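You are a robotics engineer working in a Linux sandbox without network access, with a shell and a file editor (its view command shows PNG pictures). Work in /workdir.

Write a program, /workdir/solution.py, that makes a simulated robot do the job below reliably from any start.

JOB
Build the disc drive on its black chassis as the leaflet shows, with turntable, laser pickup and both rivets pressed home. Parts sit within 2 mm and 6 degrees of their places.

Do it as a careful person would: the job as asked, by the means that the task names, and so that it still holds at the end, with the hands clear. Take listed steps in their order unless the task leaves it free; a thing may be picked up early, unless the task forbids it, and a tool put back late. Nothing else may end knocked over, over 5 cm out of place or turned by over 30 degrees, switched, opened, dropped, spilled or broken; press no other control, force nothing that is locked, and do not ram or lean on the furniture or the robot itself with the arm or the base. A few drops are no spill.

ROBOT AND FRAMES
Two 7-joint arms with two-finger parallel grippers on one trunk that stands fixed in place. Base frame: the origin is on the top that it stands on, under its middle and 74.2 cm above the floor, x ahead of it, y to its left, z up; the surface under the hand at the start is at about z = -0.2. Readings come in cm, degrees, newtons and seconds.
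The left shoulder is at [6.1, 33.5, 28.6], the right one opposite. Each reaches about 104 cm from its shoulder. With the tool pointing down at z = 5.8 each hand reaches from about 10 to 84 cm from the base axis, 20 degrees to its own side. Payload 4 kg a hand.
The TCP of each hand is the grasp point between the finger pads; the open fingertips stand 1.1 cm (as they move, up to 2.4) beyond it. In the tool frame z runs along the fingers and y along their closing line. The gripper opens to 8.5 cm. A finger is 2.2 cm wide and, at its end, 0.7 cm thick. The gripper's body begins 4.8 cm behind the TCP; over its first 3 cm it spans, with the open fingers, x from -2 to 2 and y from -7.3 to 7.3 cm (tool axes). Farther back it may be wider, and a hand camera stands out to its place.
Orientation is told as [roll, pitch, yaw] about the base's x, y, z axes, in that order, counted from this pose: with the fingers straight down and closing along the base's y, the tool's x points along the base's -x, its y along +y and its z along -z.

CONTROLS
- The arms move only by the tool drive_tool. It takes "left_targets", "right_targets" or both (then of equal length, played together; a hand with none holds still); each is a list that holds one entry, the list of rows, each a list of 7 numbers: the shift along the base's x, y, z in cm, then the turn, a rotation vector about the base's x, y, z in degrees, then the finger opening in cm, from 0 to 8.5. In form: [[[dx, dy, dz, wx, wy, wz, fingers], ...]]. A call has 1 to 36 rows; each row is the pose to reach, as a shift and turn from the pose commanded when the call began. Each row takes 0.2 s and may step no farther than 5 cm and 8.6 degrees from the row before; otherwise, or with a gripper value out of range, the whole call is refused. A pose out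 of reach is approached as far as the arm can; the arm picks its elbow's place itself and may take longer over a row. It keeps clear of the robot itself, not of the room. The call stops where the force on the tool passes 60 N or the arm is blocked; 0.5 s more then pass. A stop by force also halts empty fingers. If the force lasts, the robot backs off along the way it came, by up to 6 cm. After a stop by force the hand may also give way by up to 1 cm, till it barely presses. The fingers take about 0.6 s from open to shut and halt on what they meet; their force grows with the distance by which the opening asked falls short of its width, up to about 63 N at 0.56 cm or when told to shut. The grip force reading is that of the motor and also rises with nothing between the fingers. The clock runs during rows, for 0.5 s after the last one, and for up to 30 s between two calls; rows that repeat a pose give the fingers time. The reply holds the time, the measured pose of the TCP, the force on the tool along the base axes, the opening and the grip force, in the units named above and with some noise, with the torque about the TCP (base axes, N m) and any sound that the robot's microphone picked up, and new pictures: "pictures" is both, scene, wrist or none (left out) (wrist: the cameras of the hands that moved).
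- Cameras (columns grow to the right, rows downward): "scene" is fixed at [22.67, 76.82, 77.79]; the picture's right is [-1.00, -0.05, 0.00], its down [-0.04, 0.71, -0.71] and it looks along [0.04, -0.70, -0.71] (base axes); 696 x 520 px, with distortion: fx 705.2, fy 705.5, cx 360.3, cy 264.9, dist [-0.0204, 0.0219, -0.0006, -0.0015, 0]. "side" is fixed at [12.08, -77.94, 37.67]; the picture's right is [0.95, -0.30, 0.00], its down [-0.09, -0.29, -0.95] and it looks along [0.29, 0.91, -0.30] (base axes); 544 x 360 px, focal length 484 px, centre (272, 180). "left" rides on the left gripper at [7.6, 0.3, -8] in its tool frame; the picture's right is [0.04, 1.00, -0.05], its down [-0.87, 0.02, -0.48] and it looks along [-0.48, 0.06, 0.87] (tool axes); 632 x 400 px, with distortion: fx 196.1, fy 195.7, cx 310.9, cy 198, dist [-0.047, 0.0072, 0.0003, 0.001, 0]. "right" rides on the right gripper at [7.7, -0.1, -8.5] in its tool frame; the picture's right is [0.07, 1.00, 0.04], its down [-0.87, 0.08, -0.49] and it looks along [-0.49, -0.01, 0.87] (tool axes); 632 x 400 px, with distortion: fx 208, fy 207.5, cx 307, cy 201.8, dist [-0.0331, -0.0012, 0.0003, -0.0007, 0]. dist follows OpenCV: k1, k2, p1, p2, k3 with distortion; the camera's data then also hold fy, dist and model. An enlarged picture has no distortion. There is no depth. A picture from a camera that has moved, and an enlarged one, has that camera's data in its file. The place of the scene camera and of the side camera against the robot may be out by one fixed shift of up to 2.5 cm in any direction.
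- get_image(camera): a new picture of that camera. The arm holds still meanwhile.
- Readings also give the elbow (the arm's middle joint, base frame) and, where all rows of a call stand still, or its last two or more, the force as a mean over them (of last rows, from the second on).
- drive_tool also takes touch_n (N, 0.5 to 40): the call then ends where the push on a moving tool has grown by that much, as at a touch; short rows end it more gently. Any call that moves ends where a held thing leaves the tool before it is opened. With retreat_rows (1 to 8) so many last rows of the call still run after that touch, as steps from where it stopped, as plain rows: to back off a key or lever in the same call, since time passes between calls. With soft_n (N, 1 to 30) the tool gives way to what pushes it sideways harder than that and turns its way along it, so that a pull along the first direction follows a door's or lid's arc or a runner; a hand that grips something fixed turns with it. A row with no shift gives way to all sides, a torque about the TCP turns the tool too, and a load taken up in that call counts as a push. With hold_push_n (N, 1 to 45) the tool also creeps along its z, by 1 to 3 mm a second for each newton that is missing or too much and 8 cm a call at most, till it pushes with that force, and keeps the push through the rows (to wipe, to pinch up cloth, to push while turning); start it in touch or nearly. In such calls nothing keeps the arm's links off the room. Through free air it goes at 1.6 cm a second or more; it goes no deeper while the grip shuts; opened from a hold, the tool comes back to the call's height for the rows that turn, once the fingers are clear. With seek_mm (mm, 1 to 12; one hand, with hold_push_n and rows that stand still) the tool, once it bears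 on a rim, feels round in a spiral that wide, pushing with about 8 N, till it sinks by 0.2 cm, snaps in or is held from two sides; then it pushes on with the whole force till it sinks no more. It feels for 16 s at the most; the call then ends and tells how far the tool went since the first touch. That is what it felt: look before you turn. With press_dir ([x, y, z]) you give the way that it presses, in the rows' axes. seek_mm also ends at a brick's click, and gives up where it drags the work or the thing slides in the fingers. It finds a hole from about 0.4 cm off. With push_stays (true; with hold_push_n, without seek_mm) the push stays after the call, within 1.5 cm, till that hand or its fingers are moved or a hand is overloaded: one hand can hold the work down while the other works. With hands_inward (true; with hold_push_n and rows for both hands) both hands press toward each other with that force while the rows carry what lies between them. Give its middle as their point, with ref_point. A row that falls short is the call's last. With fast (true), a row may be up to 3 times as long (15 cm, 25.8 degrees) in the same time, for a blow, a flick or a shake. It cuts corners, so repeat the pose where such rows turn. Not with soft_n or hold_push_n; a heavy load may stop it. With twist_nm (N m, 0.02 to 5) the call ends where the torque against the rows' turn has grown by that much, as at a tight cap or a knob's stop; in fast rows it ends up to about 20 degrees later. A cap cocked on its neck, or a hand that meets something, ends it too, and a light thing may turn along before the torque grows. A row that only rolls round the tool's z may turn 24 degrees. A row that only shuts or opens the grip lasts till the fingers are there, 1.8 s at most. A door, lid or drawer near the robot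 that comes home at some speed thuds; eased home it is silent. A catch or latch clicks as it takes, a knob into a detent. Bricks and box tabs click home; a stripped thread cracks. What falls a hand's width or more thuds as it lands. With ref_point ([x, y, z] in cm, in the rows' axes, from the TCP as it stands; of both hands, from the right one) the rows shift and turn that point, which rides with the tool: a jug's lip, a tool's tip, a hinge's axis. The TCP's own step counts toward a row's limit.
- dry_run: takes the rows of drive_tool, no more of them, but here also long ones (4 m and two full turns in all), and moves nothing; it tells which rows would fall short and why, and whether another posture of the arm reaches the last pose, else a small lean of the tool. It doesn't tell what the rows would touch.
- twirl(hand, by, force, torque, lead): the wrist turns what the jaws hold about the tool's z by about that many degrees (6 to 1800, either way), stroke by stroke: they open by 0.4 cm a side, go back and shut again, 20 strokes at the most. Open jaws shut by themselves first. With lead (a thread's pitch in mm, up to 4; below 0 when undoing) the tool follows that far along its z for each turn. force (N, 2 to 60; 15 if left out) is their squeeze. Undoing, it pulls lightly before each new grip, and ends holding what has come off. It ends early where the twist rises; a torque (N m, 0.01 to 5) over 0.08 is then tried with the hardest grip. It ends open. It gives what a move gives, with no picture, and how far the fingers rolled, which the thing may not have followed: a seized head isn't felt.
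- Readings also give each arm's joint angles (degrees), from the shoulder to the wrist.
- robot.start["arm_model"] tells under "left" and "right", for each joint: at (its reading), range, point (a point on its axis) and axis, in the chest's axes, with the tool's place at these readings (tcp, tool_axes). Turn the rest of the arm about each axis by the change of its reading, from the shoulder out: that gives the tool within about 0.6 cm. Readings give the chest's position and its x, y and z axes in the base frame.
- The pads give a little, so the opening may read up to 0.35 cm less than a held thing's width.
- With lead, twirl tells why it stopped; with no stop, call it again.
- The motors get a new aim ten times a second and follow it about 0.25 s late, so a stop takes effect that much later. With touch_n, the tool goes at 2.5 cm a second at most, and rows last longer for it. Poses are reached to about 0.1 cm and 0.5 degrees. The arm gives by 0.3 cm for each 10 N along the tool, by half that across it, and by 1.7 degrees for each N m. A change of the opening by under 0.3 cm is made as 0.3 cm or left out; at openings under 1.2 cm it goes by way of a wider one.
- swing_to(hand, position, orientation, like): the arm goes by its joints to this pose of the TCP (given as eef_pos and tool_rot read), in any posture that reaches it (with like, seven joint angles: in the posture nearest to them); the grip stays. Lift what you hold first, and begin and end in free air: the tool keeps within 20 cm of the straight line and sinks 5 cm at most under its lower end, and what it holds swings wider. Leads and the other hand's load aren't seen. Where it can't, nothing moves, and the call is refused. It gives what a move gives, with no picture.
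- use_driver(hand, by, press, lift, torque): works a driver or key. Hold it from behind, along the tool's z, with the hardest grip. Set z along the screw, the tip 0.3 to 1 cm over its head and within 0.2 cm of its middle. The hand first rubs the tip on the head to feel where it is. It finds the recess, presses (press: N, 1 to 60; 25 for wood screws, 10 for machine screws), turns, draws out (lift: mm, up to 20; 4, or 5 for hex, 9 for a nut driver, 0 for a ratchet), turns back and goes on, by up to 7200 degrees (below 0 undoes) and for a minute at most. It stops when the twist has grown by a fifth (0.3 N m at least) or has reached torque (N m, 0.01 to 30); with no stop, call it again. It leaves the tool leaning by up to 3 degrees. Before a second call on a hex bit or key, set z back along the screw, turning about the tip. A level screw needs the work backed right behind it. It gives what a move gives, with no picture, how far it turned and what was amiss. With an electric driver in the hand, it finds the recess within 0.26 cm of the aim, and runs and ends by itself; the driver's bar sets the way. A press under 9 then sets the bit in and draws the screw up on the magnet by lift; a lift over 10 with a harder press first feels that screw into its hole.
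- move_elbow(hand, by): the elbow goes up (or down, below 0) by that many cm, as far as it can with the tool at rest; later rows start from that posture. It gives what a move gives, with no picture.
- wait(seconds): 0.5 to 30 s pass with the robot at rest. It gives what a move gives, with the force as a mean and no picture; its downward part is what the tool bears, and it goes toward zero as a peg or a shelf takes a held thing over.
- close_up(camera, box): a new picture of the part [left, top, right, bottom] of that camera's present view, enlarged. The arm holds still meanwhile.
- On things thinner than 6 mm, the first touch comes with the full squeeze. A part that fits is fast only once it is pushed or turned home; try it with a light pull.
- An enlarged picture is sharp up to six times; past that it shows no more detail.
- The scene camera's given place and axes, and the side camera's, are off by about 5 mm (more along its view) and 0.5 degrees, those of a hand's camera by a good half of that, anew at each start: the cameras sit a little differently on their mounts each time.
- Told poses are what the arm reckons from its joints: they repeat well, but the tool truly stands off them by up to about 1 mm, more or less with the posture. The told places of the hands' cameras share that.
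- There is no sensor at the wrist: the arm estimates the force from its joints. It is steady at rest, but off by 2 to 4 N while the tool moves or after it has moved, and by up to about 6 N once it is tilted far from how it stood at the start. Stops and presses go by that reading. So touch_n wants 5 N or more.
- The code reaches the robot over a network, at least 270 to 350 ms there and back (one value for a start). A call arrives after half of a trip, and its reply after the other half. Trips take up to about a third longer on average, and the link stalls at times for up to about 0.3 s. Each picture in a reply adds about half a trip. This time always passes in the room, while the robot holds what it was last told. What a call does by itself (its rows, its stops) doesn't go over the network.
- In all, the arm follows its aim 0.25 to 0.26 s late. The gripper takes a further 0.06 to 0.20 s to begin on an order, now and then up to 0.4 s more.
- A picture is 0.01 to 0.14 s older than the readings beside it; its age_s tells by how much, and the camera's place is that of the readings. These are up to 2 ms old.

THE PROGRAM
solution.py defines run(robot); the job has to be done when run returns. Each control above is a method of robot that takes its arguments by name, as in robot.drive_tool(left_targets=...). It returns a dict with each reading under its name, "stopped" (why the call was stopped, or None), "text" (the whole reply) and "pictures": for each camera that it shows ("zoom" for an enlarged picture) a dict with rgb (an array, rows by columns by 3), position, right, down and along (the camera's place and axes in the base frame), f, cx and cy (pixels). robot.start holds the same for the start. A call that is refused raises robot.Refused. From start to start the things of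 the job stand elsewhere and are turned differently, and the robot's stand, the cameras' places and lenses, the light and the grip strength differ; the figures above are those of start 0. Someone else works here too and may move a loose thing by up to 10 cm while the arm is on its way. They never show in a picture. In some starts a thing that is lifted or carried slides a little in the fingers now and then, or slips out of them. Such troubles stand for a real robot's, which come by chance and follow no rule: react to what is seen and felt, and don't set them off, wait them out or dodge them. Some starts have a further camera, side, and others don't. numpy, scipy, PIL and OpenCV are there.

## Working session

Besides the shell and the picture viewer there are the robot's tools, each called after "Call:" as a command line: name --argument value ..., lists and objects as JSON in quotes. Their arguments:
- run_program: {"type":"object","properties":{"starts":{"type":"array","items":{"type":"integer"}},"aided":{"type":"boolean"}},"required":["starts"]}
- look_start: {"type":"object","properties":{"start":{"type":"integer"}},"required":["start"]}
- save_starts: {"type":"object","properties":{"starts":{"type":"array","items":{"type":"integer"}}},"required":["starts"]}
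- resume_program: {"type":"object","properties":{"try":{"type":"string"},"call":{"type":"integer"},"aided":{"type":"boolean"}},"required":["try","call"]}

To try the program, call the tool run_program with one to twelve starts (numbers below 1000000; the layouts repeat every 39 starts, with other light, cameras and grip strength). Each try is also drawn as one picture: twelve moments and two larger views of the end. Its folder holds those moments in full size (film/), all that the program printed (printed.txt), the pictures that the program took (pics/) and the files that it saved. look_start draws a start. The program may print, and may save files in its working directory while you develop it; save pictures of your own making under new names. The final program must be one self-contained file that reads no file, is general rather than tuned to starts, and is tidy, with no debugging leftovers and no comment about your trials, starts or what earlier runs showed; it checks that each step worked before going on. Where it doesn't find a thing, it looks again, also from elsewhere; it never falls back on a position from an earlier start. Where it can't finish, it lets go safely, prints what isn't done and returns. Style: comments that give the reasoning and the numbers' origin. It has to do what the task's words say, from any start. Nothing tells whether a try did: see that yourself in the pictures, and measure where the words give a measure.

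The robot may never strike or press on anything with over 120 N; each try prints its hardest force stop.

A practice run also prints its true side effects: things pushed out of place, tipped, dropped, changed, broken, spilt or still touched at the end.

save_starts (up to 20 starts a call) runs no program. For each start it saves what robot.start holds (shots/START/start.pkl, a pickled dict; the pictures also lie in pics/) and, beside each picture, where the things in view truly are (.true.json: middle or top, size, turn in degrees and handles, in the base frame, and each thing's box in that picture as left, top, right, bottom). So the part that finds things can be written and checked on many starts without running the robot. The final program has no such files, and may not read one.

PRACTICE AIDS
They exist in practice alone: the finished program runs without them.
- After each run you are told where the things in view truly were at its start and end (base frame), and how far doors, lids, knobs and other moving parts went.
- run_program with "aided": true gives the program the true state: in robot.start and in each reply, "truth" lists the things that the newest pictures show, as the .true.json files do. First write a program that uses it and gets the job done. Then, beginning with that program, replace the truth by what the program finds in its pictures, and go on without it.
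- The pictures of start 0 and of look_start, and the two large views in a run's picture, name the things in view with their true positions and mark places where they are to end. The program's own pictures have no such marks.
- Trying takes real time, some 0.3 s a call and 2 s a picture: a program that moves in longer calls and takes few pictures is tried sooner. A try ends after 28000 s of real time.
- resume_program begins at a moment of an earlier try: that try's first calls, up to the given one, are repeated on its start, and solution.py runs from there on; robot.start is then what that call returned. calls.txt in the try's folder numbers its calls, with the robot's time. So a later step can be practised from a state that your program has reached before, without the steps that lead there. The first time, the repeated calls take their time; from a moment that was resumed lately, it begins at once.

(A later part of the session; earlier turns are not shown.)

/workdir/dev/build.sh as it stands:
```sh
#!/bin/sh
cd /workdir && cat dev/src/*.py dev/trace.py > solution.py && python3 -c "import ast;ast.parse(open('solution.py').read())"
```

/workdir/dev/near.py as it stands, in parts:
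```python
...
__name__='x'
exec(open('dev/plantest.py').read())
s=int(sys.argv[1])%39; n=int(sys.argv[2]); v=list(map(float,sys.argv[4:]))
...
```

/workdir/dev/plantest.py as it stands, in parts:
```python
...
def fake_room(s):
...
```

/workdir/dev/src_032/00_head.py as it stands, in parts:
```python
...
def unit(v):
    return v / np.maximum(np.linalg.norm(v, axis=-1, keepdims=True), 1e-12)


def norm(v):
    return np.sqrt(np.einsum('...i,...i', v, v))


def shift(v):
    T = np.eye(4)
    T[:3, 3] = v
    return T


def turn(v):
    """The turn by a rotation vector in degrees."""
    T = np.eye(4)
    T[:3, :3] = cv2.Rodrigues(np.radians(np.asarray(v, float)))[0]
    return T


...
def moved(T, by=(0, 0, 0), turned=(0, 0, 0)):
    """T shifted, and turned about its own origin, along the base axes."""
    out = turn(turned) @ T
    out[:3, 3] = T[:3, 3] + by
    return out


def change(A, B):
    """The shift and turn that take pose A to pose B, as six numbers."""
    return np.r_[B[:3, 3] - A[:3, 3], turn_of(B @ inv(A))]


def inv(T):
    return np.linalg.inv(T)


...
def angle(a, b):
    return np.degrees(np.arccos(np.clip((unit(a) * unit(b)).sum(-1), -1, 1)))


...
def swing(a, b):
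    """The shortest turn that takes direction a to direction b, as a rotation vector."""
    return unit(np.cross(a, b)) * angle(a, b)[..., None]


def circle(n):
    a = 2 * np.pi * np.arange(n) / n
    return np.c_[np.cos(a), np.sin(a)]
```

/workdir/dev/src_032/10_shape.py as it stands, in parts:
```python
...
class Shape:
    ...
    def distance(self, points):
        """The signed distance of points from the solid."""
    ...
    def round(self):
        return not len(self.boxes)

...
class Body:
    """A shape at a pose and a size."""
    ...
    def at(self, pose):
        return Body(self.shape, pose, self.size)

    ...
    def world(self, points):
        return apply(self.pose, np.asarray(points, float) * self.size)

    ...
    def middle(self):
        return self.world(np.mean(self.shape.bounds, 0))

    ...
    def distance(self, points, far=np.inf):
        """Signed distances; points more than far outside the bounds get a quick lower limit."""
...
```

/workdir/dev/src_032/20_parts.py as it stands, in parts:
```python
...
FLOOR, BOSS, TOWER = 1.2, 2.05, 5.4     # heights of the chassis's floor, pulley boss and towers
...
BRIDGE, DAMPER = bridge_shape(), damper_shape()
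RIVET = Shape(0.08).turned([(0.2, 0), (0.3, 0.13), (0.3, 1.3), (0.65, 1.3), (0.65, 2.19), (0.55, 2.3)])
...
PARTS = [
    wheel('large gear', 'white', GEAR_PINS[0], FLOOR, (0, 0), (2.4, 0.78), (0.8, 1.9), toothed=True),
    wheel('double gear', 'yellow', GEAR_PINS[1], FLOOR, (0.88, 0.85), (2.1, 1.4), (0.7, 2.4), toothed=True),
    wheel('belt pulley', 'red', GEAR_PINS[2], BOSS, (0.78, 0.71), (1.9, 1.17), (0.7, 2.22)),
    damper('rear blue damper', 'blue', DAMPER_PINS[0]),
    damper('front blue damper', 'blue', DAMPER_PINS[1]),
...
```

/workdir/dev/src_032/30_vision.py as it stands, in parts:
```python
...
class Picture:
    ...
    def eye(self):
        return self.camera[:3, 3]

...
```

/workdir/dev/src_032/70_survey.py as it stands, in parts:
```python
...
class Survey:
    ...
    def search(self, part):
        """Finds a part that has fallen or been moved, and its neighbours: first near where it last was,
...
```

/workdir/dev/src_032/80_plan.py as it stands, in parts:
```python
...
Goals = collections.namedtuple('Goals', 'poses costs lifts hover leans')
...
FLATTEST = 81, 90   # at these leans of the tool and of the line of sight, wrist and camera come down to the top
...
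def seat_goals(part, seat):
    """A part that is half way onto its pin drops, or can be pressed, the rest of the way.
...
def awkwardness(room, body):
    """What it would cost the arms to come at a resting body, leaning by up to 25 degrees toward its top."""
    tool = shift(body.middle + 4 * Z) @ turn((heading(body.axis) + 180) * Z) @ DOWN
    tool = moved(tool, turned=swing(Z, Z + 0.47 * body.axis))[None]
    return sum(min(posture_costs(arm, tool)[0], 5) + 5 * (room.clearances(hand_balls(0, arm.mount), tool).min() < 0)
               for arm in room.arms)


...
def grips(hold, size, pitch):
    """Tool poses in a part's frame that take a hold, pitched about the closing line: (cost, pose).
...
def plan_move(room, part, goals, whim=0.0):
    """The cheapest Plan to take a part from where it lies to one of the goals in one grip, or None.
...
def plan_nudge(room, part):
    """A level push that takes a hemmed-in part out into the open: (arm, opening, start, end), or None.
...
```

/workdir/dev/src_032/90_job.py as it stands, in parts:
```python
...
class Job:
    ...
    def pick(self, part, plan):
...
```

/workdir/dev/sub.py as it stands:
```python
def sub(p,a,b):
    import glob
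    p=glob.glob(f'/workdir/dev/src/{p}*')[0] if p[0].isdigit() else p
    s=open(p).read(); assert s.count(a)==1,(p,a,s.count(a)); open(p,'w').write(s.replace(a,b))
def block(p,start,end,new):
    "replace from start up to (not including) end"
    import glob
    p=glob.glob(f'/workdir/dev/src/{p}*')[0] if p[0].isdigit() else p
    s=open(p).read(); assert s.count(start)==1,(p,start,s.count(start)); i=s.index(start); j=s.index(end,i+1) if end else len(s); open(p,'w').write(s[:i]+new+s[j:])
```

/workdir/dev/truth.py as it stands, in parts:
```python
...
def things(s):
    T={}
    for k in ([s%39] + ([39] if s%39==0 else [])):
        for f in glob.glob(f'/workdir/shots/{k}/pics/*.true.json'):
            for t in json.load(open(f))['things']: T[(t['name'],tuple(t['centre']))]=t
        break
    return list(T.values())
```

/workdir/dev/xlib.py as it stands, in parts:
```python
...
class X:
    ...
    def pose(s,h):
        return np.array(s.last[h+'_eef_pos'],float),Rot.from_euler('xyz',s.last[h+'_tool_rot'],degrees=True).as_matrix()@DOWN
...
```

```bash
cd /workdir && python3 - <<'E'
exec(open('dev/sub.py').read())
block('80',"def resting_goals(","def grips(",'''def resting_tilts(shape):
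    """The tilts at which a part may be set down, with their costs. It should come out nearer to upright.
    But a rivet can't stand on its point, and a damper falls on its side from a tilt of over 47."""
    if shape is RIVET:
        return {tilt: ((abs(tilt) - 90) / 20) ** 2 for tilt in (-120, -90, -60, 60, 90, 120)}
    if shape is DAMPER:
        return {tilt + end: (tilt / 16) ** 2 for tilt in (-30, 0, 30, 90) for end in (0, 180)}
    return {tilt: (tilt / 16) ** 2 for tilt in range(-150, 181, 30)}


def resting_goals(room, part, body):
    """Open spots on either half of the board, for a part that can't go to its seat in one grip."""
    poses, costs = [], []
    axes = (Y,) if part.shape.round else (X, Y)
    for side in (-1, 1):
        grid = room.things['board'].world([(side * x, y, 0) for x in range(14, 25) for y in range(-11, 8)])
        space = room.space(grid, part)
        spot = grid[np.argmax(np.minimum(space, body.radius + 6) - 0.01 * norm(grid - grid.mean(0)))]
        if space.max() < body.radius + 0.5:
            continue
        for yaw, (tilt, cost), axis in itertools.product(range(0, 360, 30), resting_tilts(part.shape).items(), axes):
            lying = body.at(turn(yaw * Z) @ turn(tilt * axis))
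            poses.append(moved(lying.pose, spot - (*lying.middle[:2], lying.lowest)))
            costs.append(cost + awkwardness(room, body.at(poses[-1])))
    return Goals(np.reshape(poses, (-1, 4, 4)), np.array(costs), (0, 0.3, 0.7), 1.7, FLATTEST)


''')
E
cat > dev/mc.py <<'E'
# Monte Carlo: a part falls anywhere in a stable pose; can the planner get it to its seat?   mc.py SEED N [regex]
import sys; A=sys.argv[1:]; sys.argv=['x','']
exec(open('dev/plantest.py').read())
from scipy.spatial import ConvexHull
import re
def com(sh):
    lo,hi=sh.bounds; p=lo+np.random.default_rng(0).random((40000,3))*(hi-lo); c=p[sh.distance(p)<0].mean(0)
    return c*(0,0,1) if sh.round else c
def settle(b):
    "rolls down the support function"
    V=np.concatenate(b.shape.pieces)-com(b.shape); d=-b.pose[2,:3].copy(); h=lambda d:(V@d.T).max(0); d0=d.copy()
    for st in (.06,.02,.004):
        for _ in range(300):
            u=unit(np.cross(d,(.3,.5,.81))); v=np.cross(d,u); C=unit(d+st*circle(48)@np.array([u,v])); i=h(C).argmin()
            if h(C)[i]>=h(d)-1e-5: break
            d=C[i]
    return b.at(shift(b.middle)@turn(swing(b.pose[:3,:3]@d,-Z))@shift(-b.middle)@b.pose)
rng=np.random.default_rng(int(A[0]))
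for n in range(int(A[1])):
    s=int(rng.integers(39))
    try: room,ch=fake_room(s)
    except IndexError: continue
    C=[i for i,p in enumerate(PARTS) if re.search(A[2] if len(A)>2 else '',p.name)]; k=C[rng.integers(len(C))]; part=PARTS[k]
    seat=lambda p:Body(p.shape,ch.pose@shift(np.multiply(p.seat,ch.size)),ch.size)
    for p in PARTS[:k]: room.things[p]=seat(p)
    T=np.eye(4); T[:3,:3]=Rotation.random(random_state=rng).as_matrix(); b=settle(Body(part.shape,T,ch.size))
    for _ in range(500):
        xy=rng.uniform((-24,-13),(24,9)); inside=(abs(xy)<(10,6)).all()
        b=b.at(moved(b.pose,ch.world((*xy,FLOOR*inside))-(*b.middle[:2],b.lowest)))
        if room.space(b.world(b.shape.points)+.15*Z,part).min()>0.05: break
    room.things[part]=b; st='%d %s at %s '%(s,part.name,xy.round()); t0=time.time()
    for j in range(5):
        b=room.things[part]; st+='t%d '%round(angle(b.axis,Z)); p=plan_move(room,part,seat_goals(part,seat(part)))
        if p: st+='OK c%.0f'%p.cost; break
        p=plan_move(room,part,resting_goals(room,part,b))
        if p:
            b=b.at(p.place.pose@inv(p.pick.pose)@b.pose); st+='S%s(%d c%d) '%(p.arm.side[0],round(angle(b.axis,Z)),p.cost); room.arm=p.arm
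            b=settle(b); room.things[part]=b.at(moved(b.pose,(ch.pose[2,3]-b.lowest)*Z)); continue
        q=plan_nudge(room,part)
        if not q: st+='NONE'; break
        st+='N '; room.things[part]=b.at(moved(b.pose,change(*q[2:])[:3]))
    else: st+='LOOP'
    print(st,'%.0fs'%(time.time()-t0),flush=True)
E
(OMP_NUM_THREADS=1 timeout 560 python3 dev/mc.py 1 45 > /tmp/p1.txt 2>&1 & OMP_NUM_THREADS=1 timeout 560 python3 dev/mc.py 2 45 > /tmp/p2.txt 2>&1; wait); cat /tmp/p1.txt /tmp/p2.txt | wc -l; cat /tmp/p1.txt /tmp/p2.txt | grep -vE "\] t[0-9]+ OK" | sort -k2,3
```

```text
87
15 belt pulley at [-17.  -2.] t140 Sr(60 c34) t0 OK c4 4s
18 belt pulley at [15. -5.] t90 Sr(30 c14) t0 OK c4 1s
24 belt pulley at [-14.   9.] t140 Sr(60 c32) t0 OK c4 3s
26 belt pulley at [ 12. -12.] t180 Sr(60 c52) t0 OK c4 3s
28 belt pulley at [-15. -11.] t140 Sr(60 c31) t0 OK c4 2s
10 clamp bridge at [22. -4.] t0 Sr(0 c8) t0 OK c5 3s
2 clamp bridge at [23. -5.] t180 Sr(60 c40) t0 OK c5 7s
26 clamp bridge at [ 19. -13.] t180 Sr(60 c37) t0 OK c5 3s
3 clamp bridge at [ 20. -12.] t180 Sl(90 c56) t90 Sr(0 c20) t0 OK c5 19s
31 clamp bridge at [18. -9.] t180 Sr(90 c52) t90 Sl(30 c19) t0 OK c8 8s
8 disc clamper at [-18.  -5.] t180 Sr(60 c43) t0 OK c4 2s
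27 double gear at [  5. -11.] t146 Sl(30 c34) t0 OK c5 3s
27 double gear at [-17.  -3.] t180 Sr(60 c42) t0 OK c5 2s
38 double gear at [15.  4.] t145 Sr(60 c33) t0 OK c4 2s
5 double gear at [-19.   3.] t145 Sl(60 c36) t0 OK c6 2s
26 front blue damper at [ 5. -3.] t90 Sr(30 c14) t0 OK c6 6s
28 front blue damper at [16. -4.] t90 Sr(30 c17) t0 OK c4 6s
31 front blue damper at [3. 1.] t90 Sl(30 c15) t0 OK c6 7s
0 front orange damper at [ 9. -1.] t90 Sr(30 c14) t0 OK c4 4s
12 front orange damper at [20. -2.] t90 Sr(30 c14) t0 OK c5 4s
15 front orange damper at [  2. -10.] t90 Sl(150 c15) t180 OK c3 4s
6 front orange damper at [13. -7.] t90 Sr(30 c13) t0 OK c5 3s
9 front rivet at [-13.   8.] t90 Sr(90 c7) t90 OK c25 16s
10 large gear at [-16.   7.] t146 Sr(60 c31) t0 OK c4 2s
3 large gear at [-15.  -8.] t90 Sr(30 c15) t0 OK c4 1s
30 large gear at [20.  1.] t146 Sr(60 c34) t0 OK c4 4s
5 large gear at [-23.   5.] t90 Sr(30 c13) t0 OK c4 1s
7 large gear at [-9. -1.] t146 Sr(60 c33) t0 OK c4 3s
15 laser pickup at [-16.  -7.] t174 Sr(60 c45) t0 OK c6 4s
20 laser pickup at [-14. -11.] t174 Sl(90 c55) t90 Sl(30 c11) t0 OK c5 7s
21 laser pickup at [-16.  -5.] t174 Sr(90 c53) t90 Sr(30 c10) t0 OK c5 8s
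25 laser pickup at [20.  5.] t174 Sr(90 c54) t90 Sl(30 c13) t0 OK c5 6s
1 motor frame at [23.  0.] t178 Sr(90 c48) t178 Sr(60 c36) t0 OK c8 6s
17 motor frame at [-21. -12.] t178 Sr(60 c34) t0 OK c7 3s
28 motor frame at [16. -2.] t90 N t90 N t90 N t90 N t90 N LOOP 12s
32 motor frame at [-18.  -4.] t90 N t90 N t90 N t90 N t90 N LOOP 14s
17 rear blue damper at [15.  9.] t90 Sr(150 c12) t180 OK c5 3s
7 rear blue damper at [ -0. -11.] t90 Sl(30 c19) t0 OK c5 12s
8 rear blue damper at [-5.  8.] t90 Sr(30 c24) t0 OK c5 14s
1 rear orange damper at [  1. -13.] t90 Sr(30 c14) t0 OK c6 3s
10 rear orange damper at [-12. -10.] t90 Sr(30 c17) t0 OK c5 6s
22 rear orange damper at [23.  4.] t90 Sr(150 c14) t180 OK c5 3s
29 rear orange damper at [6. 5.] t90 Sl(150 c17) t180 OK c6 8s
5 rear orange damper at [16.  3.] t90 Sl(150 c16) t180 OK c4 6s
26 rear rivet at [16. -7.] t180 Sl(120 c20) t90 OK c23 9s
37 rear rivet at [ -0. -12.] t90 Sr(90 c11) t90 OK c19 10s
24 turntable at [-23.  -6.] t90 Sr(30 c12) t0 OK c6 3s
32 turntable at [-16.  -3.] t180 Sl(90 c51) t90 Sl(30 c11) t0 OK c7 5s
```

```bash
cd /workdir && (OMP_NUM_THREADS=1 timeout 560 python3 dev/plantest.py 'damper|turnt|pickup|bridge' 1 3 11 22 23 24 > /tmp/p1.txt 2>&1 & OMP_NUM_THREADS=1 timeout 560 python3 dev/plantest.py 'damper|turnt|pickup|bridge' 29 30 34 36 38 > /tmp/p2.txt 2>&1; wait); cat /tmp/p1.txt /tmp/p2.txt | cut -c1-260; sh dev/build.sh
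```

```text
1 [33.9 -9.1] damp r c6 l0/0 s11 | damp r c6 l0/0 s8 | damp r c6 l0/0 s5 | damp r c7 l15/15 s11 | turn l c8 l0/0 s28 | pick Sl l c6 l0/0 s26 | brid l c6 l0/0 s28 15s
3 [29.4  3.6] damp r c5 l0/0 s20 | damp r c9 l30/30 s15 | damp r c6 l0/0 s12 | damp Sr r c5 l0/0 s9 | turn l c7 l0/0 s15 | pick l c10 l15/0 s18 | brid l c6 l0/0 s18 20s
11 [34.3  6.3] damp Sr r c6 l0/0 s26 | damp r c6 l15/15 s24 | damp r c7 l15/15 s18 | damp r c10 l30/30 s13 | turn l c7 l0/0 s16 | pick l c6 l0/0 s19 | brid l c6 l0/0 s17 33s
22 [35.8 -7.1] damp r c5 l0/0 s15 | damp r c6 l0/0 s11 | damp r c5 l0/0 s8 | damp Sr r c6 l15/15 s14 | turn r c9 l15/15 s16 | pick l c6 l0/0 s26 | brid l c6 l0/0 s19 13s
23 [ 30.  -16.9] damp r c7 l0/0 s3 | damp l c7 l0/0 s26 | damp l c6 l0/0 s19 | damp l c8 l15/15 s18 | turn r c17 l21/30 s6 | pick Sl l c6 l0/0 s21 | brid l c13 l30/30 s26 15s
24 [33.4 -4. ] damp r c5 l0/0 s15 | damp Sr r c5 l0/0 s13 | damp r c5 l0/0 s8 | damp r c6 l0/0 s5 | turn r c10 l27/0 s16 | pick NONE at [ -0.74 -16.36   0.24] | brid l c8 l0/0 s26 22s
29 [ 35.8 -15.5] damp r c6 l0/0 s10 | damp Sr l c6 l0/0 s26 | damp l c6 l0/0 s16 | damp l c6 l15/15 s17 | turn l c7 l0/0 s23 | pick l c11 l30/30 s9 | brid l c8 l15/15 s26 19s
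30 [34.5  3.6] damp r c5 l0/0 s24 | damp r c5 l0/0 s21 | damp Sr r c4 l0/0 s17 | damp Sr Sr r c4 l0/0 s14 | turn l c8 l0/0 s19 | pick l c7 l0/0 s21 | brid l c6 l0/0 s20 29s
34 [ 36.2 -24.9] damp r c7 l0/0 s4 | damp l c9 l15/15 s17 | damp l c8 l15/15 s15 | damp Sr l c8 l15/15 s15 | turn r c10 l15/15 s13 | pick l c9 l15/15 s13 | brid l c10 l30/30 s20 22s
36 [ 31.4 -13.4] damp r c6 l0/0 s7 | damp l c6 l0/0 s26 | damp l c6 l15/15 s16 | damp l c5 l15/15 s20 | turn Sl l c7 l0/0 s26 | pick l c6 l0/0 s23 | brid Sl l c7 l15/15 s15 15s
38 [36.9 -5.1] damp Sl l c5 l0/0 s23 | damp r c6 l0/0 s15 | damp r c5 l0/0 s10 | damp r c6 l15/15 s15 | turn l c7 l0/0 s27 | pick l c7 l0/0 s27 | brid l c6 l0/0 s16 24s
```

Call:
run_program --starts '[229,195,196,197,198,199,201,206,218,224,225,208]'

```text
start 229: the program ran to its end; ended at 1520 s after 807 calls; force stops 0; side effects: none; picture: runs/033_start229/film.png
truly, at the start (base frame, cm): rubber damper middle [25.0, 5.1, -0.2], turned 82.0 degrees; rubber damper middle [17.1, -1.1, -0.2], turned -101.0 degrees; rubber damper middle [16.1, 4.0, -0.2], turned 130.0 degrees; rubber damper middle [38.0, 5.6, -0.2], turned -172.0 degrees; motor frame middle [45.0, -42.6, 0.8], turned -24.0 degrees; large gear middle [46.2, 3.7, 0.9], turned -74.0 degrees; double gear middle [47.6, -9.4, 1.1], turned -115.0 degrees; belt pulley middle [23.4, -12.7, 1.0], turned 97.0 degrees; clamp bridge middle [27.2, -46.6, 0.5], turned 166.0 degrees; disc clamper middle [35.8, -0.2, 0.9], turned -91.0 degrees; laser pickup middle [24.2, -34.8, 0.6], turned 175.0 degrees; disc turntable middle [35.5, -52.5, 0.6], turned -110.0 degrees; push rivet middle [31.4, -10.7, 0.6], turned 77.0 degrees; push rivet middle [29.5, -7.1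, 0.6], turned 64.0 degrees; disc drive leaflet middle [62.0, -22.3, 12.0], turned -84.0 degrees; drive chassis middle [36.2, -24.9, 2.9], turned -84.0 degrees
truly, at the end (base frame, cm): rubber damper middle [34.1, -23.3, 1.8], turned 64.0 degrees; rubber damper middle [38.0, -22.9, 1.8], turned -64.0 degrees; rubber damper middle [34.9, -32.3, 1.8], turned -161.0 degrees; rubber damper middle [38.9, -32.0, 1.8], turned -39.0 degrees; motor frame middle [36.5, -27.6, 3.4], turned -84.0 degrees; large gear middle [32.3, -19.2, 2.1], turned -74.0 degrees; double gear middle [35.2, -17.7, 2.3], turned -124.0 degrees; belt pulley middle [37.9, -18.6, 3.0], turned 107.0 degrees; clamp bridge middle [36.2, -24.9, 5.8], turned -84.0 degrees; disc clamper middle [36.2, -24.9, 5.9], turned -157.0 degrees; laser pickup middle [36.6, -29.2, 4.1], turned -84.0 degrees; disc turntable middle [36.2, -24.9, 4.1], turned -89.0 degrees; push rivet middle [41.3, -24.4, 5.5], turned 91.0 degrees; push rivet middle [25.4, -25.0, 0.6], turned 126.0 degrees; green signal plug middle [46.9, -66.9, -0.4], turned 96.0 degrees; green signal lead middle [34.3, -71.1, -0.7]
Trying again: the front rivet didn't stay in its seat.
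Trying again: the front rivet didn't stay in its seat.
Trying again: the front rivet isn't where it was.
Trying again: the front rivet isn't where it was.
Trying again: the front rivet doesn't go in.
Trying again: the front rivet didn't stay in its seat.
Trying again: no hand can get its camera there.
Trying again: the front rivet didn't stay in its seat.
Trying again: the front rivet isn't where it was.
Trying again: the front rivet isn't where it was.
Trying again: the fingers missed the front rivet.
Stopped: the front rivet couldn't be fitted.
Not done: front rivet.

start 195: the program ran to its end; ended at 794 s after 445 calls; force stops 0; side effects: none; picture: runs/033_start195/film.png
truly, at the start (base frame, cm): rubber damper middle [20.7, 20.9, 1.5], turned 179.0 degrees; rubber damper middle [25.7, 31.8, 1.5], turned -30.0 degrees; rubber damper middle [18.3, 30.4, 1.5], turned 94.0 degrees; rubber damper middle [27.1, 28.9, 1.5], turned -1.0 degrees; motor frame middle [42.1, -16.7, 1.7], turned 55.0 degrees; large gear middle [41.5, 33.5, 1.8], turned -75.0 degrees; double gear middle [46.0, -2.2, 2.0], turned -60.0 degrees; belt pulley middle [30.7, -13.2, 1.9], turned -170.0 degrees; clamp bridge middle [24.0, -14.7, 1.3], turned -172.0 degrees; disc clamper middle [31.2, 27.2, 1.8], turned 114.0 degrees; laser pickup middle [22.2, 2.5, 1.5], turned -2.0 degrees; disc turntable middle [25.8, -26.9, 1.4], turned -98.0 degrees; push rivet middle [22.8, 27.0, 1.4], turned 33.0 degrees; push rivet middle [16.3, 5.1, 1.4], turned -78.0 degrees; drive chassis middle [33.7, 4.3, 4.0], turned -84.0 degrees; teal job board middle [32.7, 4.1, 1.2], turned -84.0 degrees
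truly, at the end (base frame, cm): rubber damper middle [35.7, 6.4, 2.8], turned -104.0 degrees; rubber damper middle [31.4, 5.9, 2.8], turned -105.0 degrees; rubber damper middle [32.4, -3.9, 2.8], turned 58.0 degrees; rubber damper middle [36.7, -3.4, 2.8], turned -7.0 degrees; motor frame middle [34.1, 1.3, 4.5], turned -84.0 degrees; large gear middle [29.4, 10.5, 3.1], turned -123.0 degrees; double gear middle [32.5, 12.1, 3.3], turned -63.0 degrees; belt pulley middle [35.5, 11.1, 4.1], turned -170.0 degrees; clamp bridge middle [33.7, 4.3, 7.1], turned -84.0 degrees; disc clamper middle [33.6, 4.3, 7.3], turned 90.0 degrees; laser pickup middle [34.2, -0.4, 5.3], turned -84.0 degrees; disc turntable middle [33.7, 4.3, 5.3], turned -108.0 degrees; push rivet middle [28.2, 3.7, 6.8], turned 171.0 degrees; push rivet middle [39.3, 4.8, 6.8], turned -103.0 degrees; yellow signal plug middle [44.1, -62.2, 0.4], turned 92.0 degrees; yellow signal lead middle [35.6, -69.1, 0.0]
Trying again: the rear rivet doesn't show between the fingers.
The drive is built.

start 196: the program ran to its end; ended at 928 s after 494 calls; force stops 0; side effects: none; picture: runs/033_start196/film.png
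truly, at the start (base frame, cm): rubber damper middle [50.5, 14.6, -0.3], turned -47.0 degrees; rubber damper middle [19.7, 22.3, -0.3], turned -6.0 degrees; rubber damper middle [27.0, 10.8, 0.6], turned 13.0 degrees; rubber damper middle [25.5, 18.9, 0.6], turned -8.0 degrees; motor frame middle [37.4, -27.5, 0.8], turned 138.0 degrees; large gear middle [46.6, 16.7, 0.8], turned -18.0 degrees; double gear middle [32.9, 11.5, 1.1], turned -55.0 degrees; belt pulley middle [42.7, 5.7, 1.0], turned 135.0 degrees; clamp bridge middle [22.8, -27.4, 0.5], turned -177.0 degrees; disc clamper middle [19.0, 6.2, 0.5], turned 33.0 degrees; laser pickup middle [15.1, -38.4, -0.2], turned 54.0 degrees; disc turntable middle [27.6, -28.2, 0.6], turned 103.0 degrees; push rivet middle [16.3, -20.5, -0.3], turned -141.0 degrees; push rivet middle [37.2, 16.7, 0.6], turned -174.0 degrees; disc drive leaflet middle [59.4, -13.0, 11.5], turned -90.0 degrees; drive chassis middle [33.9, -9.1, 2.8], turned -94.0 degrees
truly, at the end (base frame, cm): rubber damper middle [35.9, -7.5, 1.7], turned 122.0 degrees; rubber damper middle [32.2, -7.2, 1.7], turned -3.0 degrees; rubber damper middle [35.3, -16.2, 1.7], turned -12.0 degrees; rubber damper middle [31.5, -16.0, 1.7], turned -10.0 degrees; motor frame middle [33.7, -11.7, 3.3], turned -94.0 degrees; large gear middle [31.1, -3.0, 2.0], turned -18.0 degrees; double gear middle [34.1, -2.1, 2.2], turned -59.0 degrees; belt pulley middle [36.5, -3.4, 2.9], turned 127.0 degrees; clamp bridge middle [33.9, -9.1, 5.6], turned -94.0 degrees; disc clamper middle [33.9, -9.0, 5.7], turned 105.0 degrees; laser pickup middle [33.6, -13.2, 3.9], turned -94.0 degrees; disc turntable middle [33.9, -9.1, 4.0], turned 108.0 degrees; push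 rivet middle [38.8, -9.5, 5.3], turned 82.0 degrees; push rivet middle [29.0, -8.7, 5.3], turned 117.0 degrees; small disc player middle [51.5, -66.5, 2.4], turned -94.0 degrees; white signal plug middle [35.8, -69.8, -0.4], turned 88.0 degrees
Trying again: the belt pulley isn't where it was.
The drive is built.

start 197: the program ran to its end; ended at 771 s after 430 calls; force stops 0; side effects: none; picture: runs/033_start197/film.png
truly, at the start (base frame, cm): rubber damper middle [31.1, 12.9, 0.0], turned -59.0 degrees; rubber damper middle [40.6, 8.2, 0.9], turned -88.0 degrees; rubber damper middle [27.1, 7.0, 0.9], turned 49.0 degrees; rubber damper middle [30.0, -4.0, 0.9], turned -77.0 degrees; motor frame middle [41.6, -38.9, 1.1], turned -36.0 degrees; large gear middle [48.9, 9.2, 1.1], turned 55.0 degrees; double gear middle [42.1, 1.3, 1.4], turned -15.0 degrees; belt pulley middle [36.1, -0.9, 1.3], turned 106.0 degrees; clamp bridge middle [24.7, -33.8, 0.7], turned -179.0 degrees; disc clamper middle [26.0, 0.7, 1.2], turned -61.0 degrees; laser pickup middle [30.1, -37.3, 0.9], turned -48.0 degrees; disc turntable middle [20.1, -21.7, 0.8], turned -52.0 degrees; push rivet middle [19.8, 3.4, 0.4], turned -28.0 degrees; push rivet middle [16.8, -7.0, -0.1], turned -36.0 degrees; disc drive leaflet middle [61.6, -17.9, 12.4], turned -94.0 degrees; drive chassis middle [35.8, -17.4, 3.2], turned -92.0 degrees
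truly, at the end (base frame, cm): rubber damper middle [33.8, -15.6, 2.1], turned -125.0 degrees; rubber damper middle [37.8, -15.8, 2.1], turned -82.0 degrees; rubber damper middle [33.6, -24.7, 2.1], turned 51.0 degrees; rubber damper middle [37.5, -24.8, 2.1], turned -77.0 degrees; motor frame middle [35.6, -20.2, 3.6], turned -92.0 degrees; large gear middle [32.6, -11.2, 2.3], turned 49.0 degrees; double gear middle [35.7, -10.1, 2.6], turned -9.0 degrees; belt pulley middle [38.3, -11.4, 3.3], turned 106.0 degrees; clamp bridge middle [35.7, -17.4, 6.1], turned -92.0 degrees; disc clamper middle [35.7, -17.4, 6.2], turned -126.0 degrees; laser pickup middle [35.6, -21.8, 4.4], turned -91.0 degrees; disc turntable middle [35.7, -17.4, 4.4], turned -5.0 degrees; push rivet middle [30.6, -17.2, 5.8], turned 176.0 degrees; push rivet middle [40.9, -17.6, 5.8], turned -179.0 degrees; green signal plug middle [37.2, -66.9, -0.2], turned 87.0 degrees; green signal plug middle [35.2, -62.9, -0.2], turned 117.0 degrees
The drive is built.

start 198: the program ran to its end; ended at 928 s after 506 calls; force stops 0; side effects: none; picture: runs/033_start198/film.png
truly, at the start (base frame, cm): rubber damper middle [19.9, 21.2, 1.4], turned -44.0 degrees; rubber damper middle [16.6, 32.4, 1.4], turned -163.0 degrees; rubber damper middle [23.7, 34.7, 0.5], turned 123.0 degrees; rubber damper middle [13.4, 35.2, 0.5], turned 54.0 degrees; motor frame middle [34.5, -14.7, 1.6], turned 87.0 degrees; large gear middle [38.2, 29.2, 1.6], turned 146.0 degrees; double gear middle [40.3, 19.9, 1.9], turned 71.0 degrees; belt pulley middle [16.0, 3.5, 1.8], turned 128.0 degrees; clamp bridge middle [18.0, -13.5, 1.2], turned -178.0 degrees; disc clamper middle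 [31.4, 18.9, 1.7], turned -13.0 degrees; laser pickup middle [12.2, 11.6, 0.9], turned -54.0 degrees; disc turntable middle [27.3, -19.5, 1.3], turned -129.0 degrees; push rivet middle [19.1, 16.5, 1.3], turned -101.0 degrees; push rivet middle [10.8, -17.5, 0.4], turned -151.0 degrees; drive chassis middle [29.4, 3.6, 3.7], turned -92.0 degrees; disc drive leaflet middle [55.5, 2.7, 13.7], turned -92.0 degrees
truly, at the end (base frame, cm): rubber damper middle [31.5, 5.3, 2.6], turned 12.0 degrees; rubber damper middle [27.5, 5.5, 2.6], turned -67.0 degrees; rubber damper middle [31.2, -3.8, 2.6], turned 142.0 degrees; rubber damper middle [27.2, -3.7, 2.6], turned 26.0 degrees; motor frame middle [29.3, 0.9, 4.2], turned -92.0 degrees; large gear middle [26.2, 9.9, 2.8], turned 107.0 degrees; double gear middle [29.4, 11.0, 3.1], turned 64.0 degrees; belt pulley middle [31.9, 9.7, 3.8], turned 158.0 degrees; clamp bridge middle [29.4, 3.6, 6.6], turned -92.0 degrees; disc clamper middle [29.4, 3.6, 6.8], turned -44.0 degrees; laser pickup middle [29.2, -0.7, 4.9], turned -92.0 degrees; disc turntable middle [29.4, 3.7, 4.9], turned -143.0 degrees; push rivet middle [34.6, 3.4, 6.3], turned -104.0 degrees; push rivet middle [24.2, 3.8, 6.3], turned 147.0 degrees; home theatre amplifier middle [48.4, -80.6, 4.7], turned -92.0 degrees; yellow signal plug middle [33.5, -65.8, 0.3], turned 42.0 degrees
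The drive is built.

start 199: the program ran to its end; ended at 908 s after 507 calls; force stops 0; side effects: none; picture: runs/033_start199/film.png
truly, at the start (base frame, cm): rubber damper middle [15.5, 27.2, 0.0], turned 150.0 degrees; rubber damper middle [17.8, 17.6, 0.8], turned 46.0 degrees; rubber damper middle [27.1, 22.7, 0.8], turned -90.0 degrees; rubber damper middle [26.5, 16.2, 0.8], turned -124.0 degrees; motor frame middle [42.3, -19.3, 1.0], turned -86.0 degrees; large gear middle [38.7, 21.1, 1.1], turned 139.0 degrees; double gear middle [39.2, 15.2, 1.3], turned 78.0 degrees; belt pulley middle [32.5, 19.0, 1.2], turned 20.0 degrees; clamp bridge middle [22.0, -18.4, 0.7], turned 179.0 degrees; disc clamper middle [20.4, -2.5, 1.1], turned 26.0 degrees; laser pickup middle [33.1, -15.4, 0.9], turned 108.0 degrees; disc turntable middle [29.8, -21.6, 0.8], turned 174.0 degrees; push rivet middle [20.9, -10.8, 0.8], turned -127.0 degrees; push rivet middle [17.9, 22.1, 0.8], turned -18.0 degrees; disc drive leaflet middle [58.0, 2.1, 12.2], turned -87.0 degrees; drive chassis middle [32.5, -0.3, 3.0], turned -88.0 degrees
truly, at the end (base frame, cm): rubber damper middle [30.5, 1.4, 2.0], turned 129.0 degrees; rubber damper middle [34.3, 1.4, 2.0], turned -45.0 degrees; rubber damper middle [30.8, -7.3, 2.0], turned -82.0 degrees; rubber damper middle [34.5, -7.2, 2.0], turned -120.0 degrees; motor frame middle [32.6, -2.9, 3.5], turned -89.0 degrees; large gear middle [29.1, 5.4, 2.2], turned 141.0 degrees; double gear middle [32.0, 6.6, 2.4], turned 82.0 degrees; belt pulley middle [34.5, 5.5, 3.1], turned 54.0 degrees; clamp bridge middle [32.5, -0.3, 5.8], turned 92.0 degrees; disc clamper middle [32.5, -0.4, 5.9], turned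 107.0 degrees; laser pickup middle [32.6, -4.4, 4.2], turned -88.0 degrees; disc turntable middle [32.5, -0.3, 4.2], turned 162.0 degrees; push rivet middle [37.4, -0.2, 5.5], turned 138.0 degrees; push rivet middle [27.6, -0.4, 5.5], turned 131.0 degrees; yellow signal plug middle [41.6, -64.4, -0.1], turned 115.0 degrees; white signal plug middle [35.2, -58.9, -0.1], turned 94.0 degrees
Trying again: the rear orange damper didn't come up with the fingers.
The drive is built.

start 201: the program ran to its end; ended at 1042 s after 557 calls; force stops 0; side effects: none; picture: runs/033_start201/film.png
truly, at the start (base frame, cm): rubber damper middle [27.0, 1.2, 1.3], turned 44.0 degrees; rubber damper middle [23.5, 10.3, 1.3], turned -24.0 degrees; rubber damper middle [18.2, -0.1, 0.4], turned -3.0 degrees; rubber damper middle [48.1, 8.6, 1.3], turned -171.0 degrees; motor frame middle [43.8, -36.8, 1.5], turned 99.0 degrees; large gear middle [27.9, -44.1, 1.6], turned -61.0 degrees; double gear middle [46.5, -4.9, 1.8], turned -9.0 degrees; belt pulley middle [32.8, 4.8, 1.7], turned 113.0 degrees; clamp bridge middle [24.5, -35.6, 1.2], turned 36.0 degrees; disc clamper middle [17.8, -18.5, 0.7], turned -7.0 degrees; laser pickup middle [36.3, -40.1, 1.3], turned 95.0 degrees; disc turntable middle [28.2, 11.5, 1.3], turned -37.0 degrees; push rivet middle [22.8, -14.8, 1.3], turned -36.0 degrees; push rivet middle [25.2, -10.8, 1.3], turned 126.0 degrees; disc drive leaflet middle [60.9, -17.5, 12.2], turned -91.0 degrees; drive chassis middle [35.3, -15.5, 3.6], turned -91.0 degrees
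truly, at the end (base frame, cm): rubber damper middle [37.3, -13.7, 2.5], turned -12.0 degrees; rubber damper middle [33.3, -13.6, 2.5], turned -14.0 degrees; rubber damper middle [37.1, -22.8, 2.5], turned -55.0 degrees; rubber damper middle [33.1, -22.8, 2.5], turned -175.0 degrees; motor frame middle [35.3, -18.3, 4.1], turned -91.0 degrees; large gear middle [32.0, -9.2, 2.7], turned -12.0 degrees; double gear middle [35.1, -8.1, 3.0], turned -12.0 degrees; belt pulley middle [37.7, -9.4, 3.7], turned 117.0 degrees; clamp bridge middle [35.3, -15.5, 6.5], turned 89.0 degrees; disc clamper middle [35.3, -15.5, 6.7], turned -79.0 degrees; laser pickup middle [35.2, -19.8, 4.8], turned -91.0 degrees; disc turntable middle [35.3, -15.5, 4.8], turned -15.0 degrees; push rivet middle [25.2, 8.3, 1.3], turned 150.0 degrees; push rivet middle [25.2, -10.8, 1.3], turned -144.0 degrees; green signal plug middle [37.3, -69.1, 0.3], turned 53.0 degrees; green signal plug middle [37.4, -60.8, 0.3], turned 99.0 degrees
Trying again: the fingers didn't get down to the rear rivet.
Trying again: the rear rivet isn't where it was.
Trying again: the fingers didn't get down to the rear rivet.
Trying again: the fingers didn't get down to the rear rivet.
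Trying again: the fingers didn't get down to the rear rivet.
Trying again: the fingers didn't get down to the rear rivet.
Trying again: the fingers didn't get down to the rear rivet.
Trying again: the fingers didn't get down to the rear rivet.
Trying again: the fingers didn't get down to the rear rivet.
Trying again: the fingers didn't get down to the rear rivet.
Trying again: the fingers didn't get down to the rear rivet.
Stopped: the rear rivet couldn't be fitted.
Not done: rear rivet, front rivet.

start 206: the program ran to its end; ended at 974 s after 534 calls; force stops 0; side effects: none; picture: runs/033_start206/film.png
truly, at the start (base frame, cm): rubber damper middle [15.3, 28.5, 0.1], turned 92.0 degrees; rubber damper middle [21.3, 33.3, 0.9], turned -143.0 degrees; rubber damper middle [40.0, 37.5, 0.0], turned -174.0 degrees; rubber damper middle [17.0, 33.2, 0.9], turned -93.0 degrees; motor frame middle [41.3, -12.0, 1.1], turned 92.0 degrees; large gear middle [46.8, 33.4, 1.1], turned 54.0 degrees; double gear middle [41.3, 27.7, 1.4], turned 127.0 degrees; belt pulley middle [23.4, 0.6, 1.3], turned 69.0 degrees; clamp bridge middle [24.3, -12.9, 0.7], turned 177.0 degrees; disc clamper middle [30.8, 27.4, 1.2], turned 136.0 degrees; laser pickup middle [28.1, -23.3, 0.9], turned 31.0 degrees; disc turntable middle [33.5, -12.6, 0.8], turned -144.0 degrees; push rivet middle [32.1, 23.1, 0.8], turned 169.0 degrees; push rivet middle [21.3, 19.6, 0.8], turned 149.0 degrees; drive chassis middle [34.3, 6.3, 3.2], turned -87.0 degrees; teal job board middle [33.3, 6.3, 0.6], turned -87.0 degrees
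truly, at the end (base frame, cm): rubber damper middle [32.3, 8.0, 2.1], turned 177.0 degrees; rubber damper middle [36.3, 8.2, 2.1], turned 68.0 degrees; rubber damper middle [36.8, -1.0, 2.1], turned -120.0 degrees; rubber damper middle [32.7, -1.3, 2.1], turned -89.0 degrees; motor frame middle [34.5, 3.5, 3.7], turned -87.0 degrees; large gear middle [30.6, 12.4, 2.3], turned 0.0 degrees; double gear middle [33.7, 13.8, 2.6], turned 128.0 degrees; belt pulley middle [36.3, 12.7, 3.3], turned 64.0 degrees; clamp bridge middle [34.3, 6.4, 6.2], turned 93.0 degrees; disc clamper middle [34.3, 6.3, 6.3], turned 104.0 degrees; laser pickup middle [34.6, 1.9, 4.4], turned -87.0 degrees; disc turntable middle [34.4, 6.3, 4.5], turned 170.0 degrees; push rivet middle [39.6, 6.6, 5.9], turned -96.0 degrees; push rivet middle [29.1, 6.1, 5.9], turned 174.0 degrees; yellow signal plug middle [43.9, -67.2, -0.2], turned 40.0 degrees; red signal plug middle [44.7, -70.9, -0.2], turned 93.0 degrees
Trying again: the belt pulley isn't where it was.
The drive is built.

start 218: the program ran to its end; ended at 968 s after 517 calls; force stops 0; side effects: none; picture: runs/033_start218/film.png
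truly, at the start (base frame, cm): rubber damper middle [39.1, 13.2, 0.4], turned 149.0 degrees; rubber damper middle [27.8, -0.9, 1.3], turned 113.0 degrees; rubber damper middle [15.1, -0.3, 0.4], turned -54.0 degrees; rubber damper middle [23.7, 14.6, 0.4], turned 102.0 degrees; motor frame middle [34.5, -40.0, 1.5], turned 160.0 degrees; large gear middle [45.7, 9.6, 1.4], turned -24.0 degrees; double gear middle [32.6, 2.1, 1.8], turned -89.0 degrees; belt pulley middle [38.8, 0.6, 1.7], turned 127.0 degrees; clamp bridge middle [17.1, -34.9, 1.1], turned 157.0 degrees; disc clamper middle [17.7, -14.9, 1.6], turned 96.0 degrees; laser pickup middle [16.4, -25.9, 1.3], turned 22.0 degrees; disc turntable middle [23.5, -45.0, 0.8], turned -168.0 degrees; push rivet middle [22.0, -1.3, 1.2], turned -62.0 degrees; push rivet middle [33.8, 11.7, 0.4], turned 88.0 degrees; disc drive leaflet middle [55.9, -19.5, 12.9], turned -96.0 degrees; drive chassis middle [30.0, -16.9, 3.5], turned -96.0 degrees
truly, at the end (base frame, cm): rubber damper middle [28.4, -15.0, 2.4], turned 132.0 degrees; rubber damper middle [32.1, -15.4, 2.4], turned 174.0 degrees; rubber damper middle [31.2, -24.0, 2.4], turned -51.0 degrees; rubber damper middle [27.4, -23.7, 2.4], turned 102.0 degrees; motor frame middle [29.8, -19.5, 3.9], turned -96.0 degrees; large gear middle [27.4, -10.7, 2.7], turned -16.0 degrees; double gear middle [30.4, -9.9, 2.9], turned -93.0 degrees; belt pulley middle [32.8, -11.2, 3.6], turned 129.0 degrees; clamp bridge middle [30.0, -16.9, 6.3], turned -96.0 degrees; disc clamper middle [30.0, -16.9, 6.4], turned 104.0 degrees; laser pickup middle [29.6, -21.0, 4.6], turned -96.0 degrees; disc turntable middle [30.0, -16.9, 4.7], turned -95.0 degrees; push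 rivet middle [34.9, -17.4, 6.0], turned 49.0 degrees; push rivet middle [25.1, -16.4, 6.0], turned -168.0 degrees; small disc player middle [46.5, -71.0, 3.2], turned -98.0 degrees; green signal plug middle [31.7, -66.0, 0.3], turned 84.0 degrees
Trying again: the front orange damper isn't where it was.
Trying again: the fingers didn't get down to the turntable.
The drive is built.

start 224: the program ran to its end; ended at 1062 s after 575 calls; force stops 0; side effects: none; picture: runs/033_start224/film.png
truly, at the start (base frame, cm): rubber damper middle [28.5, -1.7, 1.4], turned -115.0 degrees; rubber damper middle [45.8, 15.0, 0.6], turned 179.0 degrees; rubber damper middle [34.4, 10.9, 1.4], turned 9.0 degrees; rubber damper middle [21.3, 5.0, 1.4], turned 62.0 degrees; motor frame middle [40.8, -35.1, 1.6], turned -10.0 degrees; large gear middle [22.5, -17.8, 1.7], turned 139.0 degrees; double gear middle [46.6, -13.6, 1.9], turned 35.0 degrees; belt pulley middle [22.5, -23.7, 1.8], turned -145.0 degrees; clamp bridge middle [22.4, -33.4, 1.3], turned 180.0 degrees; disc clamper middle [35.3, 5.0, 1.7], turned -134.0 degrees; laser pickup middle [31.3, -43.4, 1.5], turned -17.0 degrees; disc turntable middle [30.8, -32.7, 1.4], turned -72.0 degrees; push rivet middle [43.0, 10.8, 1.4], turned -97.0 degrees; push rivet middle [18.7, -31.9, 0.5], turned -27.0 degrees; disc drive leaflet middle [61.5, -14.1, 13.4], turned -89.0 degrees; drive chassis middle [35.8, -15.5, 3.8], turned -90.0 degrees
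truly, at the end (base frame, cm): rubber damper middle [37.8, -13.7, 2.6], turned -169.0 degrees; rubber damper middle [33.7, -13.7, 2.6], turned -177.0 degrees; rubber damper middle [33.8, -22.9, 2.6], turned 18.0 degrees; rubber damper middle [37.8, -23.0, 2.6], turned 74.0 degrees; motor frame middle [35.8, -18.3, 4.3], turned -90.0 degrees; large gear middle [32.4, -9.2, 2.9], turned 134.0 degrees; double gear middle [35.5, -8.0, 3.1], turned 40.0 degrees; belt pulley middle [38.1, -9.3, 3.9], turned -161.0 degrees; clamp bridge middle [35.8, -15.5, 6.7], turned -90.0 degrees; disc clamper middle [35.9, -15.5, 6.9], turned 159.0 degrees; laser pickup middle [35.8, -19.9, 5.0], turned -91.0 degrees; disc turntable middle [35.8, -15.5, 5.0], turned 27.0 degrees; push rivet middle [41.0, -15.5, 6.4], turned 123.0 degrees; push rivet middle [30.6, -15.5, 6.4], turned 171.0 degrees; green signal plug middle [42.3, -64.2, 0.4], turned 90.0 degrees; green signal plug middle [42.3, -58.4, 0.4], turned 90.0 degrees
Trying again: the left hand stopped on its way: stopped in row 3 (left hand): the held thing left the tool; the commanded pose is now the measured one.
Trying again: the motor frame didn't come up with the fingers.
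Trying again: the motor frame isn't where it was.
Trying again: the left hand stopped on its way: stopped in row 7 (left hand): the held thing left the tool; the commanded pose is now the measured one.
The drive is built.

start 225: the program ran to its end; ended at 989 s after 522 calls; force stops 0; side effects: none; picture: runs/033_start225/film.png
truly, at the start (base frame, cm): rubber damper middle [32.2, 27.9, 1.4], turned -180.0 degrees; rubber damper middle [27.4, 19.6, 1.4], turned -16.0 degrees; rubber damper middle [14.5, 32.0, 0.6], turned 12.0 degrees; rubber damper middle [23.7, 31.6, 0.7], turned -173.0 degrees; motor frame middle [42.8, -13.5, 1.6], turned 63.0 degrees; large gear middle [41.4, 34.5, 1.2], turned 25.0 degrees; double gear middle [45.5, -2.4, 1.9], turned 68.0 degrees; belt pulley middle [41.8, 27.3, 1.8], turned 150.0 degrees; clamp bridge middle [27.2, -15.4, 1.3], turned 170.0 degrees; disc clamper middle [25.2, -4.4, 1.7], turned 17.0 degrees; laser pickup middle [19.4, -18.7, 0.6], turned 50.0 degrees; disc turntable middle [33.9, -27.0, 0.5], turned -175.0 degrees; push rivet middle [22.5, 0.3, 1.4], turned 174.0 degrees; push rivet middle [20.9, 15.6, 1.4], turned 152.0 degrees; drive chassis middle [34.5, 3.6, 3.6], turned -84.0 degrees; teal job board middle [33.5, 3.5, 1.1], turned -84.0 degrees
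truly, at the end (base frame, cm): rubber damper middle [32.3, 5.1, 2.6], turned 134.0 degrees; rubber damper middle [36.1, 5.5, 2.6], turned 68.0 degrees; rubber damper middle [33.3, -3.6, 2.6], turned 169.0 degrees; rubber damper middle [37.1, -3.3, 2.6], turned -154.0 degrees; motor frame middle [34.7, 0.9, 4.1], turned -85.0 degrees; large gear middle [30.6, 9.2, 2.8], turned -37.0 degrees; double gear middle [33.4, 10.6, 3.1], turned 41.0 degrees; belt pulley middle [36.0, 9.7, 3.8], turned 128.0 degrees; clamp bridge middle [34.5, 3.6, 6.5], turned 96.0 degrees; disc clamper middle [34.4, 3.6, 6.6], turned 94.0 degrees; laser pickup middle [34.9, -0.6, 4.8], turned -84.0 degrees; disc turntable middle [34.5, 3.6, 4.8], turned 162.0 degrees; push rivet middle [39.4, 4.1, 6.2], turned -119.0 degrees; push rivet middle [29.5, 3.1, 6.2], turned 140.0 degrees; yellow signal plug middle [43.4, -65.2, 0.5], turned 49.0 degrees; yellow signal lead middle [33.2, -63.2, 0.2]
Trying again: the rear orange damper isn't where it was.
The drive is built.

start 208: the program ran to its end; ended at 855 s after 480 calls; force stops 0; side effects: none; picture: runs/033_start208/film.png
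truly, at the start (base frame, cm): rubber damper middle [24.9, 9.0, 1.5], turned 37.0 degrees; rubber damper middle [24.2, 20.6, 0.6], turned -174.0 degrees; rubber damper middle [48.8, 22.5, 0.6], turned -121.0 degrees; rubber damper middle [44.1, 22.5, 0.6], turned 11.0 degrees; motor frame middle [38.8, -27.4, 1.7], turned -104.0 degrees; large gear middle [18.6, 22.0, 0.9], turned 107.0 degrees; double gear middle [44.7, 0.8, 1.9], turned 159.0 degrees; belt pulley middle [31.0, 9.9, 1.8], turned 170.0 degrees; clamp bridge middle [23.7, -27.8, 1.3], turned -179.0 degrees; disc clamper middle [29.7, -26.6, 1.7], turned 96.0 degrees; laser pickup middle [17.7, -37.8, 0.6], turned 156.0 degrees; disc turntable middle [16.7, -8.5, 0.6], turned -24.0 degrees; push rivet middle [16.8, -19.1, 0.6], turned -26.0 degrees; push rivet middle [21.6, 5.9, 1.4], turned -111.0 degrees; disc drive leaflet middle [60.0, -8.3, 13.7], turned -90.0 degrees; drive chassis middle [33.8, -8.4, 3.6], turned -90.0 degrees
truly, at the end (base frame, cm): rubber damper middle [35.7, -6.7, 2.6], turned 80.0 degrees; rubber damper middle [32.0, -6.8, 2.6], turned -108.0 degrees; rubber damper middle [32.0, -15.4, 2.6], turned -115.0 degrees; rubber damper middle [35.8, -15.4, 2.6], turned 24.0 degrees; motor frame middle [33.9, -11.1, 4.1], turned -89.0 degrees; large gear middle [30.7, -2.6, 2.8], turned 120.0 degrees; double gear middle [33.5, -1.5, 3.1], turned 172.0 degrees; belt pulley middle [36.0, -2.6, 3.8], turned 165.0 degrees; clamp bridge middle [33.9, -8.5, 6.4], turned -90.0 degrees; disc clamper middle [33.9, -8.5, 6.5], turned 114.0 degrees; laser pickup middle [33.9, -12.6, 4.8], turned -90.0 degrees; disc turntable middle [33.8, -8.4, 4.8], turned -11.0 degrees; push rivet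 middle [29.0, -8.4, 6.1], turned 51.0 degrees; push rivet middle [38.8, -8.4, 6.1], turned 87.0 degrees; white signal plug middle [38.6, -63.5, 0.5], turned 52.0 degrees; white signal plug middle [42.1, -65.2, 0.5], turned 96.0 degrees
The drive is built.
```

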